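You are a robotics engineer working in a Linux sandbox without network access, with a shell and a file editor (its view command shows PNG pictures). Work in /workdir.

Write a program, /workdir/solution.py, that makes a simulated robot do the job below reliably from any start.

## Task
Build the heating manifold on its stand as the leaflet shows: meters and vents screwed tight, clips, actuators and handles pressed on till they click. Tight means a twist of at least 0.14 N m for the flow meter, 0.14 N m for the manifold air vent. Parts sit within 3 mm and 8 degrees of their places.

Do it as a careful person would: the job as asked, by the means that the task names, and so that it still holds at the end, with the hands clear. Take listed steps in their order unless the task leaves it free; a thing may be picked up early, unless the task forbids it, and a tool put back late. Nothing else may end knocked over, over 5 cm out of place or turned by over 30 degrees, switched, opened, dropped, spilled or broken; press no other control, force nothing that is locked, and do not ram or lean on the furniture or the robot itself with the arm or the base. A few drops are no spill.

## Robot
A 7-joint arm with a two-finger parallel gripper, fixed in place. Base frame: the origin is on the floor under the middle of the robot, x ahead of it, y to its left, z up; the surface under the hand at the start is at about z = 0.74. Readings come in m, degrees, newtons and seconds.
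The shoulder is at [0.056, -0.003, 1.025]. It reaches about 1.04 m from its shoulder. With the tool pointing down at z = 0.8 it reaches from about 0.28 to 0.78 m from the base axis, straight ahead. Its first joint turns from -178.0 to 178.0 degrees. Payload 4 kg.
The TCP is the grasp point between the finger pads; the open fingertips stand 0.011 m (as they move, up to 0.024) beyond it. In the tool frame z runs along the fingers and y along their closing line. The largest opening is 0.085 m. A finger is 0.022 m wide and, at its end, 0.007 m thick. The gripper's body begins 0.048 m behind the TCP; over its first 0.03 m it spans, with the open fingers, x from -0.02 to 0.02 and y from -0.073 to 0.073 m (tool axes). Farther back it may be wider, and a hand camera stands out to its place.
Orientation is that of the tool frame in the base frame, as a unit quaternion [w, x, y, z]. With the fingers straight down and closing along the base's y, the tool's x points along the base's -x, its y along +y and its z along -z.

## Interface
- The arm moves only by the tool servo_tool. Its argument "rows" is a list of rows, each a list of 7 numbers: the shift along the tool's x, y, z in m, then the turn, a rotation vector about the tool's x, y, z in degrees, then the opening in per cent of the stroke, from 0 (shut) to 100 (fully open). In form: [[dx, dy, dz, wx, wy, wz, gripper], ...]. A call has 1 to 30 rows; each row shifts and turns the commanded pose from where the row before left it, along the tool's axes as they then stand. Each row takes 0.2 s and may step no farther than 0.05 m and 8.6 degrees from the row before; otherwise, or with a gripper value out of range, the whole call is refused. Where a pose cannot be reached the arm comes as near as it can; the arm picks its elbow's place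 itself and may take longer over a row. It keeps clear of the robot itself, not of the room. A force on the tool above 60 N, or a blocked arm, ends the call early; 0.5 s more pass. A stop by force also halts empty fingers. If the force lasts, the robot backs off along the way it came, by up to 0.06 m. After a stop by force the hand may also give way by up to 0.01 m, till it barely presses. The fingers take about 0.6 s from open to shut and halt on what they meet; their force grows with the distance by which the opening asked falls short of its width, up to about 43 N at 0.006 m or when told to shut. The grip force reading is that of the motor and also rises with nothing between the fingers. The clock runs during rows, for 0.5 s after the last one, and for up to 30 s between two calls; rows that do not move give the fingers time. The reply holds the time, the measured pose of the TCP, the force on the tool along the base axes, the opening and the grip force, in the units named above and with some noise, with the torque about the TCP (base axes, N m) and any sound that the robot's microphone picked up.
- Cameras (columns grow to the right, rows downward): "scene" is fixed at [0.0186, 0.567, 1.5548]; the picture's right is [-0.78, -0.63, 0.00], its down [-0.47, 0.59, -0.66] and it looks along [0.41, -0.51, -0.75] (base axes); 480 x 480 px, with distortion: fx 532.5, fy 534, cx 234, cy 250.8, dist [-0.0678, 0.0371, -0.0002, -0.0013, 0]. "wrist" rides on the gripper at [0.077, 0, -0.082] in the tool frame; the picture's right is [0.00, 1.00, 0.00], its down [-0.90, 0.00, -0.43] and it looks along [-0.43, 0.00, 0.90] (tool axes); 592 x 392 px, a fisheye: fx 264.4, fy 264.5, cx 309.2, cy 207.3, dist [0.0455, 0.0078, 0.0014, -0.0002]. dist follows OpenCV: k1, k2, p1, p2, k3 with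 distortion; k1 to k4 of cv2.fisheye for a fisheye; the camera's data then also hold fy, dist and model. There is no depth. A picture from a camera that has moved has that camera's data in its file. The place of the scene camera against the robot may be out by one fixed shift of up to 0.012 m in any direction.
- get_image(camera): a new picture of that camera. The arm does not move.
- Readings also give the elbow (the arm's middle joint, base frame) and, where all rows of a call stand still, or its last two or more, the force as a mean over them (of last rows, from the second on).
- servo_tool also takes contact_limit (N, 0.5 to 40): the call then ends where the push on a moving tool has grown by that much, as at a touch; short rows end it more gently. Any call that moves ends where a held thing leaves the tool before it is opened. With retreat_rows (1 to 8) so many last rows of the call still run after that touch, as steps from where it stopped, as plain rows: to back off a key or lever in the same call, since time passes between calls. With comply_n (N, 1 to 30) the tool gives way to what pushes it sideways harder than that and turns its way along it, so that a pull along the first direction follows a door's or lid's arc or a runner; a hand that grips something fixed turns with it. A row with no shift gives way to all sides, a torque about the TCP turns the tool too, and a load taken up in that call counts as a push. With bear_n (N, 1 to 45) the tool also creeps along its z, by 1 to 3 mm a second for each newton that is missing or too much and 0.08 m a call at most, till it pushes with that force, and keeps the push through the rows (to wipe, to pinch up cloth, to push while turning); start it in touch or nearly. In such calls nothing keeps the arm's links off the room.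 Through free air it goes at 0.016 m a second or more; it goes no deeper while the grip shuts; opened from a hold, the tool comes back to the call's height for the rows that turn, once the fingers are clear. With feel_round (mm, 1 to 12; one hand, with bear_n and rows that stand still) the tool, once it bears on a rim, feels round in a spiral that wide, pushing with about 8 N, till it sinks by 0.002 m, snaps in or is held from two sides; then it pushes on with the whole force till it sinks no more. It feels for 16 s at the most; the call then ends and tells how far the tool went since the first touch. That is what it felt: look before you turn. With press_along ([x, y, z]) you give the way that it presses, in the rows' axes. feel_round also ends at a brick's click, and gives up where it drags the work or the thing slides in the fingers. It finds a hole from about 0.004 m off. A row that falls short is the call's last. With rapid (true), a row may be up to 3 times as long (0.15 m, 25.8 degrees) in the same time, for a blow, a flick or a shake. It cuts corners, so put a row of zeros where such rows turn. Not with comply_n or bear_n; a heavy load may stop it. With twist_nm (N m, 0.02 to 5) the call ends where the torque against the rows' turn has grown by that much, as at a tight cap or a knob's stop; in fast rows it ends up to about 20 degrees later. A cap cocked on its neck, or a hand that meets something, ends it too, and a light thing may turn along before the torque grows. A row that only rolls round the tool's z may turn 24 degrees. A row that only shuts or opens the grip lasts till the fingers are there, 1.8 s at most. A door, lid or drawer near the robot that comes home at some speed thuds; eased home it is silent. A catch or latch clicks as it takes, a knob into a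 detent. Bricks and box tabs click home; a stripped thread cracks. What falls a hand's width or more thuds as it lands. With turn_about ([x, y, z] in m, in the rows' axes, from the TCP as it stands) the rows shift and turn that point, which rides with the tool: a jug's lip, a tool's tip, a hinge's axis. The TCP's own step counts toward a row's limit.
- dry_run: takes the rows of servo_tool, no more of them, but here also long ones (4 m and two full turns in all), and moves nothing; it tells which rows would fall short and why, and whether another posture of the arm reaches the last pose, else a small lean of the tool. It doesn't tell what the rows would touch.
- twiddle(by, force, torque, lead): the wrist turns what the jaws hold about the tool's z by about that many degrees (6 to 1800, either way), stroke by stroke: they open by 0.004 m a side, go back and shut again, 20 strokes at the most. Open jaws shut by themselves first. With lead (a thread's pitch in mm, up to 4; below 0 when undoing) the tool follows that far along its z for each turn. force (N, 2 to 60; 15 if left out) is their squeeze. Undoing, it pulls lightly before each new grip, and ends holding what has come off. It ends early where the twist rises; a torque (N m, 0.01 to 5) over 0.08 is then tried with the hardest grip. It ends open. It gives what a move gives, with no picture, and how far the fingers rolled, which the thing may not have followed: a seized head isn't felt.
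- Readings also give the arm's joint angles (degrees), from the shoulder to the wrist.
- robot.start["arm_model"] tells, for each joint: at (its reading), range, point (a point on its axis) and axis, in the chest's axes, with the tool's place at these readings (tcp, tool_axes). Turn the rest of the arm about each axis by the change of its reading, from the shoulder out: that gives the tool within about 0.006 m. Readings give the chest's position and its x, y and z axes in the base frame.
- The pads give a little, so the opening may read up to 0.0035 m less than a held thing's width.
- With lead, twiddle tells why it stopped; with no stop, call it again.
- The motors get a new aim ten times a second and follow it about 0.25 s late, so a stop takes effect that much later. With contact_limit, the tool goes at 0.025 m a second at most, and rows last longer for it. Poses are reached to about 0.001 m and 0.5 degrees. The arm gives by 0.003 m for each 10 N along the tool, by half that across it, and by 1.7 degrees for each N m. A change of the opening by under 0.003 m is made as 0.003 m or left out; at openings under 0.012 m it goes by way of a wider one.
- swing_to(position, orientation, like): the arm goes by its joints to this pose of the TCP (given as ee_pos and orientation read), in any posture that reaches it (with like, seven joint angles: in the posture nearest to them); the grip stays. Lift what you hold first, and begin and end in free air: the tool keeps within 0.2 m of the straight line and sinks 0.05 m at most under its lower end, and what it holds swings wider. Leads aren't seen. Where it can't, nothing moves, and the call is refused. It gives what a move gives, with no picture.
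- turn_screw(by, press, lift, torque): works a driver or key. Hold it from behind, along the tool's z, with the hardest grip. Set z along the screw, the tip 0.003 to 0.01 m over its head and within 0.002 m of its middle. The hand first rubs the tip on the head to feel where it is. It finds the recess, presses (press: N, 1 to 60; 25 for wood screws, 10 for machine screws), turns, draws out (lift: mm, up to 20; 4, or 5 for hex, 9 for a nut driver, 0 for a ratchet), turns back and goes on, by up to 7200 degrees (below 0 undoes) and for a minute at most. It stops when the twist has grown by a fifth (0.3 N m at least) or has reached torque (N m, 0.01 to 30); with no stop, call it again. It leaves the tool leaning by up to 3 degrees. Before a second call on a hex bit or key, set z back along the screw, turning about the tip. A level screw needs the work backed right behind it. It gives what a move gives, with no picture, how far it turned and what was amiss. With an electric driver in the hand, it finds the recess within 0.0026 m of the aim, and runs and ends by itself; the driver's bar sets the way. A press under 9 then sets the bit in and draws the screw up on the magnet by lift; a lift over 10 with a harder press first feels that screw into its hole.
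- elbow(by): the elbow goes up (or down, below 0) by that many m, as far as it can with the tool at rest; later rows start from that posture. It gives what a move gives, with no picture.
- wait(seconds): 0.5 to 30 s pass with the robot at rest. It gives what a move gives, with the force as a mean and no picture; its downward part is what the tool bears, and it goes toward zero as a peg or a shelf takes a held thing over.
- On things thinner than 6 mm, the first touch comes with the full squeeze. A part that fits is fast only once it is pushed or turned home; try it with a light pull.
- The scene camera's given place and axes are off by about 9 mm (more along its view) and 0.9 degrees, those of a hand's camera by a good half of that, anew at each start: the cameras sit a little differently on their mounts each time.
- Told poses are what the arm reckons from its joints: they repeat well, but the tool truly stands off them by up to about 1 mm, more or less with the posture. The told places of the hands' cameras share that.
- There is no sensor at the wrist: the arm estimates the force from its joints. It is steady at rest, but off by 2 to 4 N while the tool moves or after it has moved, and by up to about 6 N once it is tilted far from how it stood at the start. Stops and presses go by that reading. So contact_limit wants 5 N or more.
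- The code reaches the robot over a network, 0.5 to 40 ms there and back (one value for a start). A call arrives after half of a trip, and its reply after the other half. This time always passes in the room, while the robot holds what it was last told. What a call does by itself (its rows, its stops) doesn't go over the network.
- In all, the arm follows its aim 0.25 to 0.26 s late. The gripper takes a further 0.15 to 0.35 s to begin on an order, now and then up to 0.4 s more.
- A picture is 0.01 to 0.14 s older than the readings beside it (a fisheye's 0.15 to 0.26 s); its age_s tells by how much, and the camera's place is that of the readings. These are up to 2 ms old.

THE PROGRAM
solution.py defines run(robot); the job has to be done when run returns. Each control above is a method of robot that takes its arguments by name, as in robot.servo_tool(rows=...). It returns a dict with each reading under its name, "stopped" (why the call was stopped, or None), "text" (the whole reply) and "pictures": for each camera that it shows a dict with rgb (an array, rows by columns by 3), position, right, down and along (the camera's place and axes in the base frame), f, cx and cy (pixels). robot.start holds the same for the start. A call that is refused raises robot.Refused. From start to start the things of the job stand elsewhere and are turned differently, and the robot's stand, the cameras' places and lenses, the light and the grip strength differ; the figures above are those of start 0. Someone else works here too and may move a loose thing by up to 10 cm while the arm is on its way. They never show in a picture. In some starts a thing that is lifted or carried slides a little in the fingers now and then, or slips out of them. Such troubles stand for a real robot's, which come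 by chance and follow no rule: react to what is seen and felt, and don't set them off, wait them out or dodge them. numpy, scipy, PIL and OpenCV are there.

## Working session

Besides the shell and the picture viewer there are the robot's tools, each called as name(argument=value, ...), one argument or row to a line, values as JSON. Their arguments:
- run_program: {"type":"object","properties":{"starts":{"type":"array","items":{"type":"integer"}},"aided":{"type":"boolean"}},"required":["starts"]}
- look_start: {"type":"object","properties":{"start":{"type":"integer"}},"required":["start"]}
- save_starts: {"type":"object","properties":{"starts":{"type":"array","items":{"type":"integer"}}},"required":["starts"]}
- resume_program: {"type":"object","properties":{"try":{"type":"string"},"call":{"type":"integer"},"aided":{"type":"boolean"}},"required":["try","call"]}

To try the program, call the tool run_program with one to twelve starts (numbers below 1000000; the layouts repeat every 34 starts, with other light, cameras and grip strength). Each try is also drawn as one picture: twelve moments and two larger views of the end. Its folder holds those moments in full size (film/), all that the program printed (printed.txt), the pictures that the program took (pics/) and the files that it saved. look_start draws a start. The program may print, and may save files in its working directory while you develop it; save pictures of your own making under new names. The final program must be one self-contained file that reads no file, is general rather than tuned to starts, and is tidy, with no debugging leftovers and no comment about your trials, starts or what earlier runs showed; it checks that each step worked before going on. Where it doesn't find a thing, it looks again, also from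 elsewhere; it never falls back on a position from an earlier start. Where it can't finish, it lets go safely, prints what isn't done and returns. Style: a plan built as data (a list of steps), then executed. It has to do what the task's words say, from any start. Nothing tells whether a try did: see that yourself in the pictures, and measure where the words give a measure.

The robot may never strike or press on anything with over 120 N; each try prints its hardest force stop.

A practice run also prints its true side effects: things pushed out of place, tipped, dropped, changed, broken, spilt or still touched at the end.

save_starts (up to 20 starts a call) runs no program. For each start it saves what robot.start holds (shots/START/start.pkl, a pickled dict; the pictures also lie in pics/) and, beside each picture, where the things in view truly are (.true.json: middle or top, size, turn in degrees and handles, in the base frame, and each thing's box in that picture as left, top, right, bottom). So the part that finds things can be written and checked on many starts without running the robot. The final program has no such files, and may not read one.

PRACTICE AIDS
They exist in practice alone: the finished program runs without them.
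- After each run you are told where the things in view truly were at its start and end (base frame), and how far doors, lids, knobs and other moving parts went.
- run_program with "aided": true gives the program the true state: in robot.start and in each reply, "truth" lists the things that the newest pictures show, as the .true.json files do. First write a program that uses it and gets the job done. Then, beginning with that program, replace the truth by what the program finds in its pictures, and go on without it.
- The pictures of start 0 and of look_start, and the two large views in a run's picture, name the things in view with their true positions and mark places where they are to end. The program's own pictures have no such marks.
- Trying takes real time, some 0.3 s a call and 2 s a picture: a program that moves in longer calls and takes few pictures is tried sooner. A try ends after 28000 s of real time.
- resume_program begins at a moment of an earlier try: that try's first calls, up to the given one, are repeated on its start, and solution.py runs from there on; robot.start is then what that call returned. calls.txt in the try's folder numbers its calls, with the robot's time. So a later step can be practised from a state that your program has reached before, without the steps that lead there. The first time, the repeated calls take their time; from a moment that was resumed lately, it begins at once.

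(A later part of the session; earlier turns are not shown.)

run_program(
  starts=[180,182,183,184,186,187,188,189,190],
)

```text
start 180: the program ran to its end; ended at 3225 s after 1792 calls; force stops 0; side effects: none; picture: runs/052_start180/film.png
truly, at the start (base frame, m): flow bar middle [0.385, 0.292, 0.782], turned -90.0 degrees; return bar middle [0.385, -0.088, 0.782], turned -90.0 degrees; red lock ring middle [0.707, 0.432, 0.747], turned -143.0 degrees; red lock ring middle [0.558, 0.256, 0.747], turned -164.0 degrees; red lock ring middle [0.421, 0.478, 0.747], turned 175.0 degrees; saddle clip middle [0.364, 0.096, 0.748], turned 173.0 degrees; saddle clip middle [0.681, 0.072, 0.748], turned 171.0 degrees; saddle clip middle [0.629, -0.215, 0.748], turned 179.0 degrees; saddle clip middle [0.71, -0.126, 0.748], turned -51.0 degrees; flow meter middle [0.565, 0.388, 0.751], turned 113.0 degrees; valve actuator middle [0.46, 0.031, 0.76], turned 160.0 degrees; flow meter middle [0.689, 0.351, 0.751], turned 44.0 degrees; valve actuator middle [0.509, -0.221, 0.76], turned 57.0 degrees; flow meter middle [0.47, 0.278, 0.751], turned -16.0 degrees; valve actuator middle [0.686, -0.023, 0.76], turned -14.0 degrees; manifold air vent middle [0.48, 0.44, 0.754], turned -152.0 degrees
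truly, at the end (base frame, m): flow bar middle [0.62, 0.106, 0.857], turned -90.0 degrees; return bar middle [0.53, 0.107, 0.802], turned -90.0 degrees; red lock ring middle [0.62, 0.15, 0.909], turned -157.0 degrees; red lock ring middle [0.62, 0.049, 0.909], turned -172.0 degrees; red lock ring middle [0.62, 0.099, 0.909], turned 135.0 degrees; saddle clip middle [0.53, 0.188, 0.814], turned -90.0 degrees; saddle clip middle [0.53, 0.012, 0.814], turned 90.0 degrees; saddle clip middle [0.62, 0.012, 0.869], turned -90.0 degrees; saddle clip middle [0.62, 0.188, 0.869], turned -90.0 degrees; flow meter middle [0.62, 0.049, 0.91], turned 180.0 degrees; valve actuator middle [0.53, 0.15, 0.851], turned 152.0 degrees; flow meter middle [0.62, 0.099, 0.91], turned 173.0 degrees; valve actuator middle [0.53, 0.05, 0.851], turned -90.0 degrees; flow meter middle [0.62, 0.149, 0.91], turned 37.0 degrees; valve actuator middle [0.53, 0.1, 0.851], turned -68.0 degrees; manifold air vent middle [0.53, -0.028, 0.852], turned -120.0 degrees
Setback: the held thing left the tool; the commanded pose is now the measured one
Setback: the fingers did not close well on the lock ring
Setback: the held thing left the tool; the commanded pose is now the measured one
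The manifold is built.

start 182: the program ran to its end; ended at 3605 s after 1997 calls; force stops 0; side effects: none; picture: runs/052_start182/film.png
truly, at the start (base frame, m): flow bar middle [0.101, 0.443, 0.782], turned -45.0 degrees; return bar middle [0.463, 0.154, 0.776], turned -58.0 degrees; red lock ring middle [0.145, 0.53, 0.747], turned -150.0 degrees; red lock ring middle [0.171, 0.676, 0.747], turned -141.0 degrees; red lock ring middle [0.247, 0.531, 0.747], turned -178.0 degrees; saddle clip middle [-0.016, 0.661, 0.748], turned 173.0 degrees; saddle clip middle [0.346, 0.651, 0.748], turned -164.0 degrees; saddle clip middle [0.402, 0.574, 0.748], turned 6.0 degrees; saddle clip middle [0.817, 0.261, 0.748], turned 56.0 degrees; flow meter middle [0.164, 0.744, 0.751], turned -41.0 degrees; valve actuator middle [0.566, 0.431, 0.76], turned 16.0 degrees; flow meter middle [0.057, 0.726, 0.751], turned 8.0 degrees; valve actuator middle [0.719, 0.08, 0.76], turned -170.0 degrees; flow meter middle [0.277, 0.726, 0.751], turned -178.0 degrees; valve actuator middle [0.488, 0.334, 0.76], turned 155.0 degrees; manifold air vent middle [0.243, 0.3, 0.754], turned 139.0 degrees
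truly, at the end (base frame, m): flow bar middle [0.398, 0.478, 0.857], turned -45.0 degrees; return bar middle [0.334, 0.415, 0.802], turned -45.0 degrees; red lock ring middle [0.368, 0.509, 0.909], turned 52.0 degrees; red lock ring middle [0.403, 0.473, 0.909], turned 98.0 degrees; red lock ring middle [0.439, 0.438, 0.909], turned 124.0 degrees; saddle clip middle [0.341, 0.536, 0.869], turned -45.0 degrees; saddle clip middle [0.402, 0.348, 0.814], turned -45.0 degrees; saddle clip middle [0.277, 0.472, 0.814], turned -45.0 degrees; saddle clip middle [0.465, 0.412, 0.869], turned 135.0 degrees; flow meter middle [0.403, 0.473, 0.91], turned -149.0 degrees; valve actuator middle [0.339, 0.411, 0.851], turned -93.0 degrees; flow meter middle [0.438, 0.438, 0.91], turned -156.0 degrees; valve actuator middle [0.374, 0.375, 0.851], turned 136.0 degrees; flow meter middle [0.368, 0.509, 0.91], turned 79.0 degrees; valve actuator middle [0.304, 0.446, 0.851], turned -67.0 degrees; manifold air vent middle [0.43, 0.32, 0.852], turned -56.0 degrees
Setback: the return bar is not where it was
Setback: stopped in row 6: the held thing left the tool; the commanded pose is now the measured one
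Setback: the held thing left the tool; the commanded pose is now the measured one
Setback: the hand does not get high enough
Setback: stopped in row 4: the held thing left the tool; the commanded pose is now the measured one
The manifold is built.

start 183: the program ran to its end; ended at 3169 s after 1748 calls; force stops 0; side effects: none; picture: runs/052_start183/film.png
truly, at the start (base frame, m): flow bar middle [0.285, 0.242, 0.782], turned -90.0 degrees; return bar middle [0.285, -0.138, 0.782], turned -90.0 degrees; red lock ring middle [0.488, 0.204, 0.747], turned -133.0 degrees; red lock ring middle [0.64, 0.136, 0.747], turned 166.0 degrees; red lock ring middle [0.656, 0.27, 0.747], turned 170.0 degrees; saddle clip middle [0.363, 0.061, 0.748], turned 11.0 degrees; saddle clip middle [0.376, 0.322, 0.748], turned -87.0 degrees; saddle clip middle [0.394, -0.139, 0.748], turned -155.0 degrees; saddle clip middle [0.528, -0.229, 0.748], turned 26.0 degrees; flow meter middle [0.617, 0.212, 0.751], turned -82.0 degrees; valve actuator middle [0.477, -0.149, 0.76], turned -113.0 degrees; flow meter middle [0.607, 0.07, 0.751], turned -174.0 degrees; valve actuator middle [0.582, -0.348, 0.76], turned -49.0 degrees; flow meter middle [0.371, 0.252, 0.751], turned 124.0 degrees; valve actuator middle [0.577, -0.117, 0.76], turned -98.0 degrees; manifold air vent middle [0.35, 0.14, 0.754], turned 6.0 degrees
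truly, at the end (base frame, m): flow bar middle [0.519, 0.057, 0.857], turned -90.0 degrees; return bar middle [0.43, 0.057, 0.802], turned -90.0 degrees; red lock ring middle [0.52, 0.001, 0.909], turned -164.0 degrees; red lock ring middle [0.519, 0.101, 0.909], turned 82.0 degrees; red lock ring middle [0.52, 0.05, 0.909], turned 159.0 degrees; saddle clip middle [0.52, -0.038, 0.869], turned -90.0 degrees; saddle clip middle [0.43, 0.138, 0.814], turned 90.0 degrees; saddle clip middle [0.43, -0.038, 0.814], turned 90.0 degrees; saddle clip middle [0.52, 0.138, 0.869], turned -90.0 degrees; flow meter middle [0.519, 0.051, 0.91], turned 165.0 degrees; valve actuator middle [0.43, 0.101, 0.851], turned -83.0 degrees; flow meter middle [0.519, 0.101, 0.91], turned 21.0 degrees; valve actuator middle [0.43, 0.001, 0.851], turned -83.0 degrees; flow meter middle [0.519, 0.001, 0.91], turned -174.0 degrees; valve actuator middle [0.43, 0.051, 0.851], turned -162.0 degrees; manifold air vent middle [0.43, -0.077, 0.852], turned -113.0 degrees
Setback: stopped in row 3: the held thing left the tool; the commanded pose is now the measured one
Setback: stopped in row 5: the held thing left the tool; the commanded pose is now the measured one
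Setback: stopped in row 4: the held thing left the tool; the commanded pose is now the measured one
Setback: stopped in row 5: the held thing left the tool; the commanded pose is now the measured one
The manifold is built.

start 184: the program ran to its end; ended at 3851 s after 2066 calls; force stops 0; side effects: none; picture: runs/052_start184/film.png
truly, at the start (base frame, m): flow bar middle [0.335, 0.192, 0.782], turned -90.0 degrees; return bar middle [0.335, -0.188, 0.782], turned -90.0 degrees; red lock ring middle [0.526, 0.202, 0.747], turned 89.0 degrees; red lock ring middle [0.412, 0.312, 0.747], turned -39.0 degrees; red lock ring middle [0.681, 0.22, 0.747], turned -50.0 degrees; saddle clip middle [0.645, 0.098, 0.748], turned -131.0 degrees; saddle clip middle [0.701, 0.285, 0.748], turned 99.0 degrees; saddle clip middle [0.502, -0.257, 0.748], turned 174.0 degrees; saddle clip middle [0.425, -0.44, 0.748], turned -147.0 degrees; flow meter middle [0.548, 0.409, 0.751], turned 122.0 degrees; valve actuator middle [0.676, -0.062, 0.76], turned -121.0 degrees; flow meter middle [0.283, 0.265, 0.751], turned 159.0 degrees; valve actuator middle [0.621, -0.159, 0.76], turned -51.0 degrees; flow meter middle [0.484, 0.309, 0.751], turned 123.0 degrees; valve actuator middle [0.651, -0.406, 0.76], turned -77.0 degrees; manifold air vent middle [0.786, 0.296, 0.754], turned 70.0 degrees
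truly, at the end (base frame, m): flow bar middle [0.57, 0.007, 0.857], turned -90.0 degrees; return bar middle [0.48, 0.006, 0.802], turned -90.0 degrees; red lock ring middle [0.57, 0.051, 0.909], turned 5.0 degrees; red lock ring middle [0.57, -0.049, 0.909], turned -93.0 degrees; red lock ring middle [0.57, 0.001, 0.909], turned -78.0 degrees; saddle clip middle [0.57, -0.088, 0.869], turned -90.0 degrees; saddle clip middle [0.48, 0.088, 0.814], turned 90.0 degrees; saddle clip middle [0.48, -0.088, 0.814], turned -90.0 degrees; saddle clip middle [0.57, 0.088, 0.869], turned -90.0 degrees; flow meter middle [0.57, -0.05, 0.91], turned 180.0 degrees; valve actuator middle [0.48, 0.05, 0.851], turned -60.0 degrees; flow meter middle [0.57, 0.0, 0.91], turned 165.0 degrees; valve actuator middle [0.48, 0.0, 0.851], turned -90.0 degrees; flow meter middle [0.569, 0.05, 0.91], turned 2.0 degrees; valve actuator middle [0.481, -0.05, 0.851], turned -113.0 degrees; manifold air vent middle [0.57, -0.128, 0.907], turned -80.0 degrees
Setback: the held thing left the tool; the commanded pose is now the measured one
Setback: no saddle clip can be brought to its place
Setback: the held thing left the tool; the commanded pose is now the measured one
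Setback: the held thing left the tool; the commanded pose is now the measured one
Setback: the held thing left the tool; the commanded pose is now the measured one
The manifold is built.

start 186: the program ran to its end; ended at 3028 s after 1673 calls; force stops 0; side effects: none; picture: runs/052_start186/film.png
truly, at the start (base frame, m): flow bar middle [0.335, 0.292, 0.782], turned -90.0 degrees; return bar middle [0.406, -0.256, 0.776], turned 85.0 degrees; red lock ring middle [0.718, 0.367, 0.747], turned 94.0 degrees; red lock ring middle [0.681, 0.301, 0.747], turned -107.0 degrees; red lock ring middle [0.41, 0.19, 0.747], turned -164.0 degrees; saddle clip middle [0.433, 0.353, 0.748], turned 165.0 degrees; saddle clip middle [0.668, 0.192, 0.748], turned 156.0 degrees; saddle clip middle [0.515, -0.273, 0.748], turned 153.0 degrees; saddle clip middle [0.669, -0.024, 0.748], turned -122.0 degrees; flow meter middle [0.522, 0.328, 0.751], turned 81.0 degrees; valve actuator middle [0.412, -0.049, 0.76], turned -85.0 degrees; flow meter middle [0.54, 0.466, 0.751], turned 116.0 degrees; valve actuator middle [0.628, -0.184, 0.76], turned -164.0 degrees; flow meter middle [0.431, 0.1, 0.754], turned 13.0 degrees; valve actuator middle [0.543, -0.44, 0.76], turned 4.0 degrees; manifold air vent middle [0.695, 0.547, 0.754], turned 60.0 degrees
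truly, at the end (base frame, m): flow bar middle [0.569, 0.106, 0.857], turned -90.0 degrees; return bar middle [0.48, 0.107, 0.802], turned -90.0 degrees; red lock ring middle [0.57, 0.049, 0.909], turned 67.0 degrees; red lock ring middle [0.569, 0.099, 0.909], turned 164.0 degrees; red lock ring middle [0.569, 0.149, 0.909], turned -97.0 degrees; saddle clip middle [0.48, 0.188, 0.814], turned 90.0 degrees; saddle clip middle [0.57, 0.188, 0.869], turned -90.0 degrees; saddle clip middle [0.57, 0.012, 0.869], turned 90.0 degrees; saddle clip middle [0.48, 0.012, 0.814], turned 90.0 degrees; flow meter middle [0.569, 0.149, 0.91], turned 16.0 degrees; valve actuator middle [0.48, 0.151, 0.851], turned -61.0 degrees; flow meter middle [0.569, 0.099, 0.91], turned 173.0 degrees; valve actuator middle [0.48, 0.101, 0.851], turned -60.0 degrees; flow meter middle [0.569, 0.049, 0.91], turned 127.0 degrees; valve actuator middle [0.48, 0.051, 0.851], turned 84.0 degrees; manifold air vent middle [0.569, -0.029, 0.907], turned -84.0 degrees
Setback: the fingers did not close well on the return bar
The manifold is built.

start 187: the program ran to its end; ended at 3122 s after 1709 calls; force stops 0; side effects: none; picture: runs/052_start187/film.png
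truly, at the start (base frame, m): flow bar middle [0.385, 0.092, 0.782], turned -90.0 degrees; return bar middle [0.342, -0.398, 0.776], turned 88.0 degrees; red lock ring middle [0.395, -0.135, 0.747], turned 133.0 degrees; red lock ring middle [0.793, 0.166, 0.747], turned -168.0 degrees; red lock ring middle [0.705, -0.102, 0.747], turned -81.0 degrees; saddle clip middle [0.711, 0.018, 0.748], turned -158.0 degrees; saddle clip middle [0.457, 0.192, 0.748], turned -120.0 degrees; saddle clip middle [0.607, -0.515, 0.748], turned 152.0 degrees; saddle clip middle [0.576, -0.299, 0.748], turned -63.0 degrees; flow meter middle [0.663, 0.267, 0.751], turned 22.0 degrees; valve actuator middle [0.521, -0.418, 0.76], turned 76.0 degrees; flow meter middle [0.443, -0.057, 0.751], turned 41.0 degrees; valve actuator middle [0.718, -0.193, 0.76], turned -26.0 degrees; flow meter middle [0.56, 0.102, 0.751], turned -100.0 degrees; valve actuator middle [0.489, -0.494, 0.76], turned -59.0 degrees; manifold air vent middle [0.47, 0.307, 0.754], turned -169.0 degrees
truly, at the end (base frame, m): flow bar middle [0.619, -0.093, 0.857], turned -90.0 degrees; return bar middle [0.53, -0.093, 0.802], turned -90.0 degrees; red lock ring middle [0.62, -0.1, 0.909], turned 163.0 degrees; red lock ring middle [0.62, -0.151, 0.909], turned 91.0 degrees; red lock ring middle [0.619, -0.05, 0.909], turned -48.0 degrees; saddle clip middle [0.53, -0.012, 0.814], turned 90.0 degrees; saddle clip middle [0.62, -0.012, 0.869], turned 90.0 degrees; saddle clip middle [0.62, -0.188, 0.869], turned -90.0 degrees; saddle clip middle [0.53, -0.188, 0.814], turned 90.0 degrees; flow meter middle [0.62, -0.15, 0.91], turned 158.0 degrees; valve actuator middle [0.53, -0.1, 0.851], turned 179.0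 degrees; flow meter middle [0.62, -0.1, 0.91], turned 173.0 degrees; valve actuator middle [0.53, -0.05, 0.851], turned -49.0 degrees; flow meter middle [0.619, -0.05, 0.91], turned 175.0 degrees; valve actuator middle [0.53, -0.15, 0.851], turned -114.0 degrees; manifold air vent middle [0.62, -0.228, 0.907], turned -128.0 degrees
Setback: the saddle clip is not where it was
The manifold is built.

start 188: the program ran to its end; ended at 2927 s after 1588 calls; force stops 0; side effects: none; picture: runs/052_start188/film.png
truly, at the start (base frame, m): flow bar middle [0.335, 0.192, 0.782], turned -90.0 degrees; return bar middle [0.335, -0.188, 0.782], turned -90.0 degrees; red lock ring middle [0.41, 0.421, 0.747], turned 64.0 degrees; red lock ring middle [0.523, 0.186, 0.747], turned -78.0 degrees; red lock ring middle [0.454, 0.22, 0.747], turned 151.0 degrees; saddle clip middle [0.409, -0.079, 0.748], turned -16.0 degrees; saddle clip middle [0.687, 0.325, 0.748], turned 128.0 degrees; saddle clip middle [0.556, -0.344, 0.748], turned -119.0 degrees; saddle clip middle [0.448, -0.158, 0.748], turned 56.0 degrees; flow meter middle [0.669, -0.052, 0.751], turned -37.0 degrees; valve actuator middle [0.529, -0.16, 0.76], turned 130.0 degrees; flow meter middle [0.634, 0.252, 0.751], turned 160.0 degrees; valve actuator middle [0.45, -0.437, 0.76], turned -17.0 degrees; flow meter middle [0.597, 0.362, 0.751], turned 88.0 degrees; valve actuator middle [0.603, -0.253, 0.76], turned 145.0 degrees; manifold air vent middle [0.663, 0.136, 0.754], turned -130.0 degrees
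truly, at the end (base frame, m): flow bar middle [0.57, 0.007, 0.857], turned -90.0 degrees; return bar middle [0.48, 0.007, 0.802], turned -90.0 degrees; red lock ring middle [0.57, -0.05, 0.909], turned 8.0 degrees; red lock ring middle [0.569, 0.051, 0.909], turned -52.0 degrees; red lock ring middle [0.57, 0.001, 0.909], turned 117.0 degrees; saddle clip middle [0.48, 0.088, 0.814], turned 90.0 degrees; saddle clip middle [0.57, 0.088, 0.869], turned -90.0 degrees; saddle clip middle [0.57, -0.088, 0.869], turned 90.0 degrees; saddle clip middle [0.48, -0.088, 0.814], turned 90.0 degrees; flow meter middle [0.57, 0.05, 0.91], turned 158.0 degrees; valve actuator middle [0.48, 0.001, 0.851], turned -90.0 degrees; flow meter middle [0.57, 0.0, 0.91], turned -172.0 degrees; valve actuator middle [0.48, -0.049, 0.851], turned -173.0 degrees; flow meter middle [0.57, -0.05, 0.91], turned -174.0 degrees; valve actuator middle [0.48, 0.051, 0.851], turned -60.0 degrees; manifold air vent middle [0.48, -0.127, 0.852], turned -75.0 degrees
The manifold is built.

start 189: the program ran to its end; ended at 2866 s after 1546 calls; force stops 0; side effects: none; picture: runs/052_start189/film.png
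truly, at the start (base frame, m): flow bar middle [0.335, 0.192, 0.782], turned -90.0 degrees; return bar middle [0.335, -0.188, 0.782], turned -90.0 degrees; red lock ring middle [0.552, 0.439, 0.747], turned -123.0 degrees; red lock ring middle [0.474, 0.278, 0.747], turned 169.0 degrees; red lock ring middle [0.65, 0.046, 0.747], turned -21.0 degrees; saddle clip middle [0.656, -0.1, 0.748], turned -101.0 degrees; saddle clip middle [0.666, 0.169, 0.748], turned 117.0 degrees; saddle clip middle [0.401, -0.002, 0.748], turned -82.0 degrees; saddle clip middle [0.566, -0.286, 0.748], turned -72.0 degrees; flow meter middle [0.644, 0.316, 0.751], turned 0.0 degrees; valve actuator middle [0.678, -0.206, 0.76], turned 113.0 degrees; flow meter middle [0.377, 0.431, 0.751], turned 55.0 degrees; valve actuator middle [0.464, -0.168, 0.76], turned -34.0 degrees; flow meter middle [0.558, -0.146, 0.754], turned -151.0 degrees; valve actuator middle [0.425, -0.346, 0.76], turned 70.0 degrees; manifold air vent middle [0.622, 0.404, 0.754], turned 59.0 degrees
truly, at the end (base frame, m): flow bar middle [0.57, 0.007, 0.857], turned -90.0 degrees; return bar middle [0.48, 0.007, 0.802], turned -90.0 degrees; red lock ring middle [0.57, -0.05, 0.909], turned -163.0 degrees; red lock ring middle [0.57, 0.001, 0.909], turned 162.0 degrees; red lock ring middle [0.57, 0.05, 0.909], turned -93.0 degrees; saddle clip middle [0.48, -0.088, 0.814], turned 90.0 degrees; saddle clip middle [0.57, 0.088, 0.869], turned 90.0 degrees; saddle clip middle [0.48, 0.088, 0.814], turned 90.0 degrees; saddle clip middle [0.57, -0.088, 0.869], turned -90.0 degrees; flow meter middle [0.569, 0.05, 0.91], turned 2.0 degrees; valve actuator middle [0.48, 0.0, 0.851], turned -90.0 degrees; flow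 meter middle [0.57, 0.0, 0.91], turned 170.0 degrees; valve actuator middle [0.48, 0.05, 0.851], turned -60.0 degrees; flow meter middle [0.57, -0.05, 0.91], turned 171.0 degrees; valve actuator middle [0.48, -0.05, 0.851], turned 74.0 degrees; manifold air vent middle [0.57, -0.128, 0.907], turned -116.0 degrees
The manifold is built.

start 190: the program ran to its end; ended at 2869 s after 1524 calls; force stops 0; side effects: none; picture: runs/052_start190/film.png
truly, at the start (base frame, m): flow bar middle [0.172, 0.372, 0.782], turned -45.0 degrees; return bar middle [0.441, 0.104, 0.782], turned -45.0 degrees; red lock ring middle [0.185, 0.608, 0.747], turned -122.0 degrees; red lock ring middle [0.328, 0.492, 0.747], turned 95.0 degrees; red lock ring middle [0.375, 0.268, 0.747], turned -52.0 degrees; saddle clip middle [0.421, 0.221, 0.748], turned -97.0 degrees; saddle clip middle [0.499, 0.552, 0.748], turned 135.0 degrees; saddle clip middle [0.68, 0.266, 0.748], turned 59.0 degrees; saddle clip middle [0.524, 0.452, 0.748], turned -143.0 degrees; flow meter middle [0.18, 0.49, 0.751], turned 110.0 degrees; valve actuator middle [0.67, 0.07, 0.76], turned 79.0 degrees; flow meter middle [0.053, 0.552, 0.751], turned 18.0 degrees; valve actuator middle [0.453, 0.006, 0.76], turned -48.0 degrees; flow meter middle [0.413, 0.531, 0.751], turned -110.0 degrees; valve actuator middle [0.785, 0.134, 0.76], turned 142.0 degrees; manifold air vent middle [0.305, 0.679, 0.754], turned 60.0 degrees
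truly, at the end (base frame, m): flow bar middle [0.469, 0.407, 0.857], turned -45.0 degrees; return bar middle [0.406, 0.344, 0.802], turned -45.0 degrees; red lock ring middle [0.509, 0.367, 0.909], turned 102.0 degrees; red lock ring middle [0.474, 0.403, 0.909], turned 62.0 degrees; red lock ring middle [0.438, 0.438, 0.909], turned -158.0 degrees; saddle clip middle [0.472, 0.277, 0.814], turned -45.0 degrees; saddle clip middle [0.412, 0.465, 0.869], turned -45.0 degrees; saddle clip middle [0.536, 0.341, 0.869], turned -45.0 degrees; saddle clip middle [0.348, 0.402, 0.814], turned -45.0 degrees; flow meter middle [0.438, 0.438, 0.91], turned 45.0 degrees; valve actuator middle [0.41, 0.339, 0.851], turned -30.0 degrees; flow meter middle [0.509, 0.367, 0.91], turned 153.0 degrees; valve actuator middle [0.375, 0.375, 0.851], turned -45.0 degrees; flow meter middle [0.474, 0.403, 0.91], turned -143.0 degrees; valve actuator middle [0.446, 0.304, 0.851], turned -30.0 degrees; manifold air vent middle [0.564, 0.312, 0.907], turned -130.0 degrees
The manifold is built.
```

```bash
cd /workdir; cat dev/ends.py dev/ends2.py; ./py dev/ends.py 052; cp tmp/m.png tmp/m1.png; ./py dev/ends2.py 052
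```

```text
"""ends.py PREFIX: sheet of the last wrist pictures of a batch (tmp/m.png) + press/screw summary"""
import sys,glob,re,os
import numpy as np, cv2
from PIL import Image, ImageDraw
R=sorted(glob.glob('/workdir/runs/'+sys.argv[1]+'*'),key=lambda r:int(r.split('start')[1]))
tiles=[]
for r in R:
    P=sorted(glob.glob(r+'/pics/*wrist*.png'),key=lambda p:int(re.findall(r'\d+',os.path.basename(p))[0]))
    im=Image.open(r+'/film.png').convert('RGB').crop((720,600,1200,900))
    ImageDraw.Draw(im).text((4,4),os.path.basename(r),fill=(255,255,255)); tiles.append(im)
    if os.path.exists(r+'/log.txt'):
        L=open(r+'/log.txt').read().split('\n')
        pr=[l for l in L if l.startswith('  press')]; sc=[l for l in L if l.startswith('  screw')]
        print(os.path.basename(r),'press',len(pr),sum('snap' in l for l in pr),[float(re.findall(r'\[ *(\S+) +(\S+) +(\S+?) *\]',l)[0][2]) for l in pr],'screw',[re.findall(r' (-?\d+\.\d) ',l+' ')[-1] for l in sc],sum('torque asked' in l for l in sc),'heard',set(re.findall(r'heard: ([a-z ,]+)',' '.join(L))))
n=3; W,H=tiles[0].size; S=Image.new('RGB',(W*n,H*((len(tiles)+n-1)//n)))
for i,t in enumerate(tiles): S.paste(t,(i%n*W,i//n*H))
S.save('/workdir/tmp/m.png')
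"""ends2.py PREFIX: scene end views (last film frame), cropped round the stand"""
import sys,glob
import numpy as np
from PIL import Image, ImageDraw
R=sorted(glob.glob('/workdir/runs/'+sys.argv[1]+'*'),key=lambda r:int(r.split('start')[1]))
tiles=[]
for r in R:
    im=Image.open(sorted(glob.glob(r+'/film/*.png'))[-1]).convert('RGB')
    print(im.size)
    im=im.resize((480,int(480*im.size[1]/im.size[0])))
    ImageDraw.Draw(im).text((4,4),r.split('/')[-1],fill=(255,255,0)); tiles.append(im)
n=3; W,H=tiles[0].size; S=Image.new('RGB',(W*n,H*((len(tiles)+n-1)//n)))
for i,t in enumerate(tiles): S.paste(t,(i%n*W,i//n*H))
S.save('/workdir/tmp/m.png')
(640, 400)
(640, 400)
(640, 400)
(640, 400)
(640, 400)
(640, 400)
(640, 400)
(640, 400)
(640, 400)
```

View /workdir/tmp/m1.png

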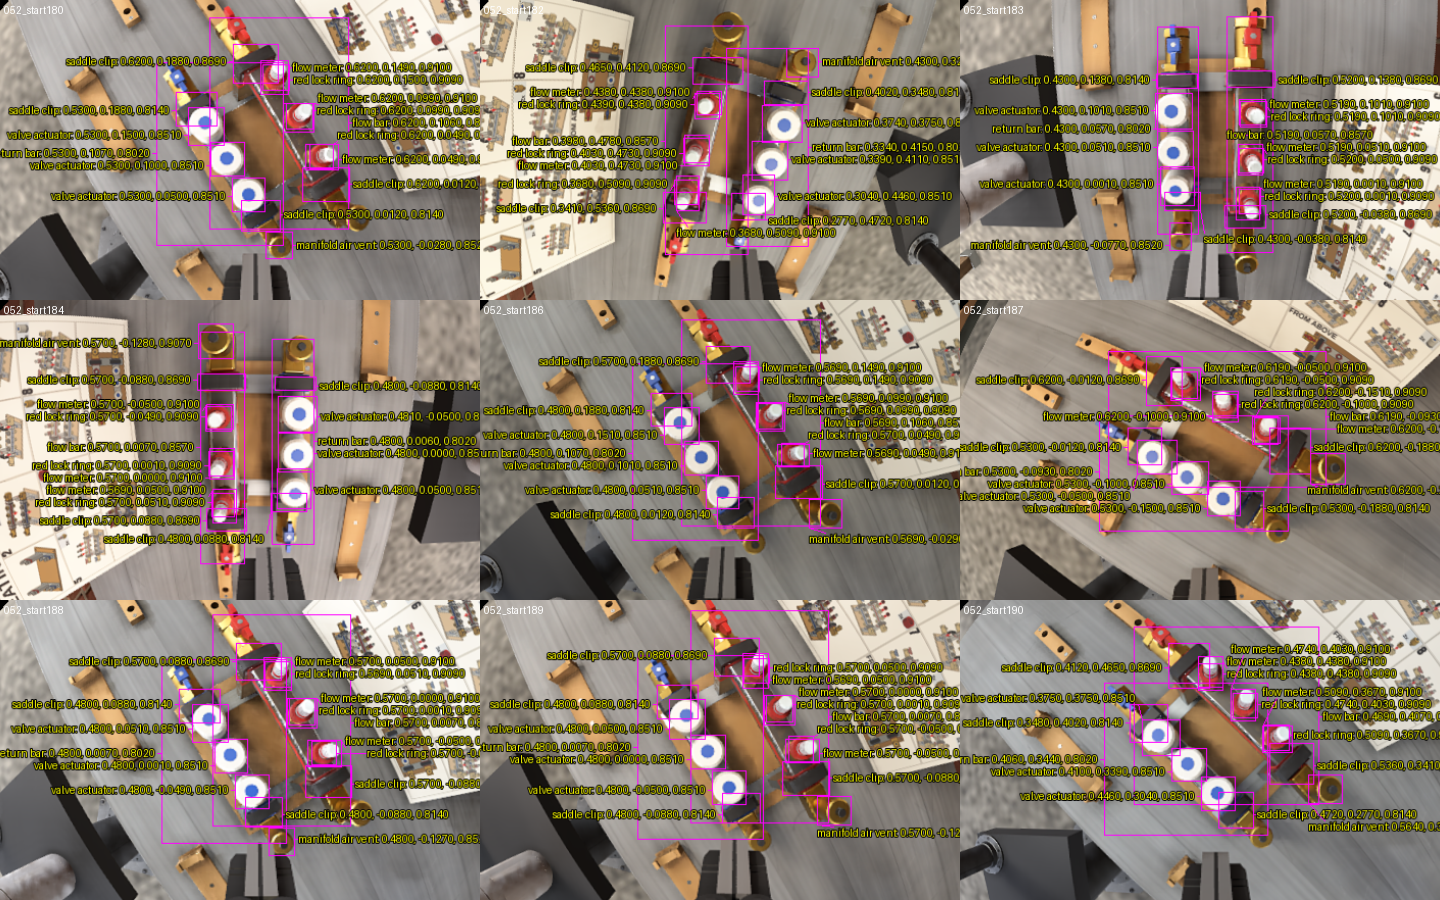

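View /workdir/tmp/m.png

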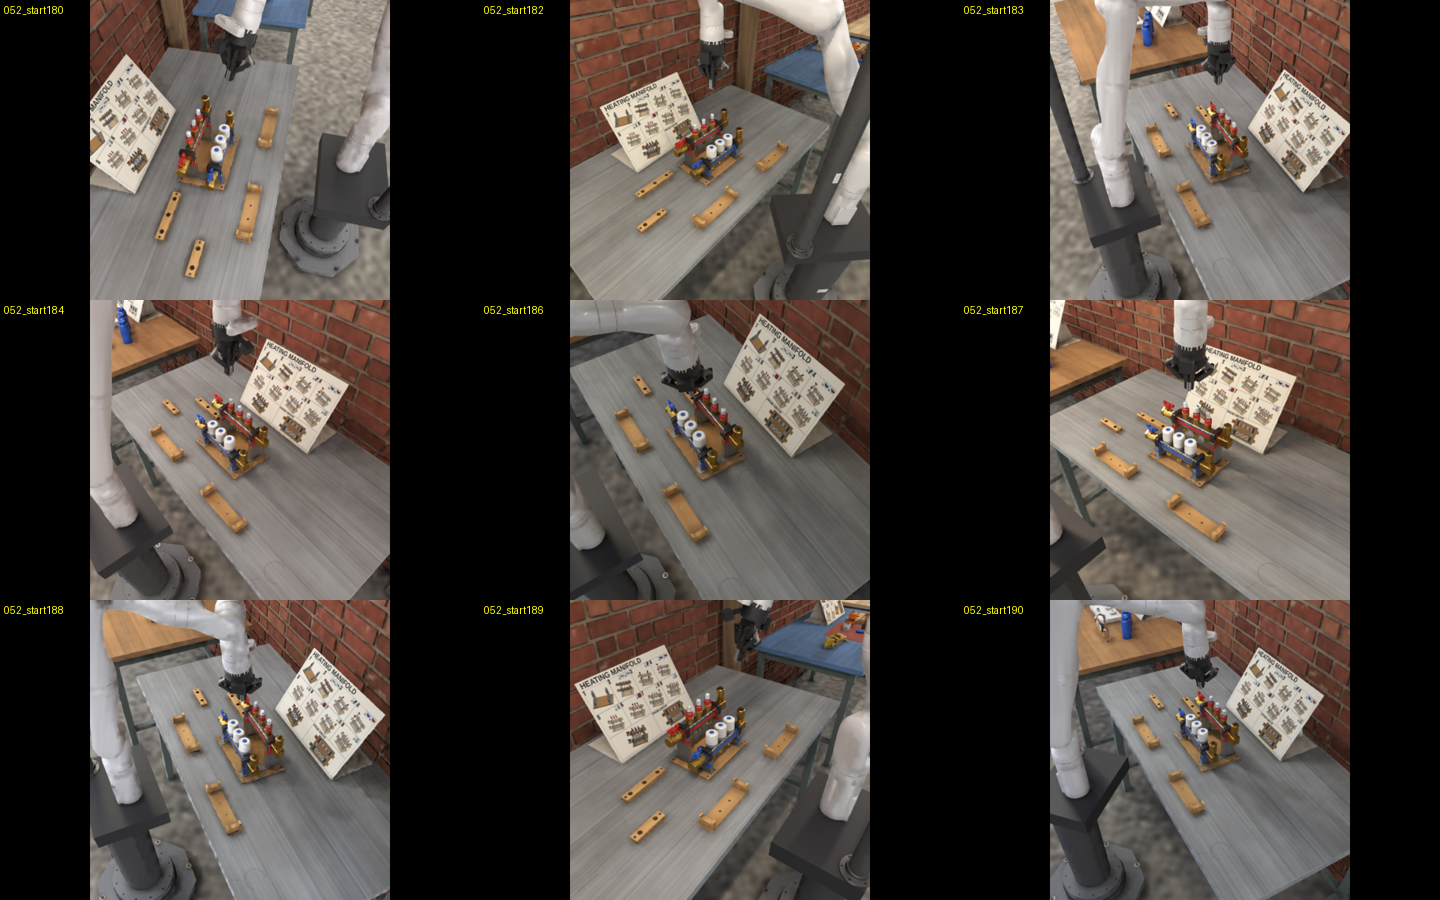

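```bash
cd /workdir; cmp solution.py solution_v11.py && echo same
```

```text
same
```

```bash
cd /workdir; ls runs | grep -E "start(19[2-9]|200)$"
```

```text
(no output)
```

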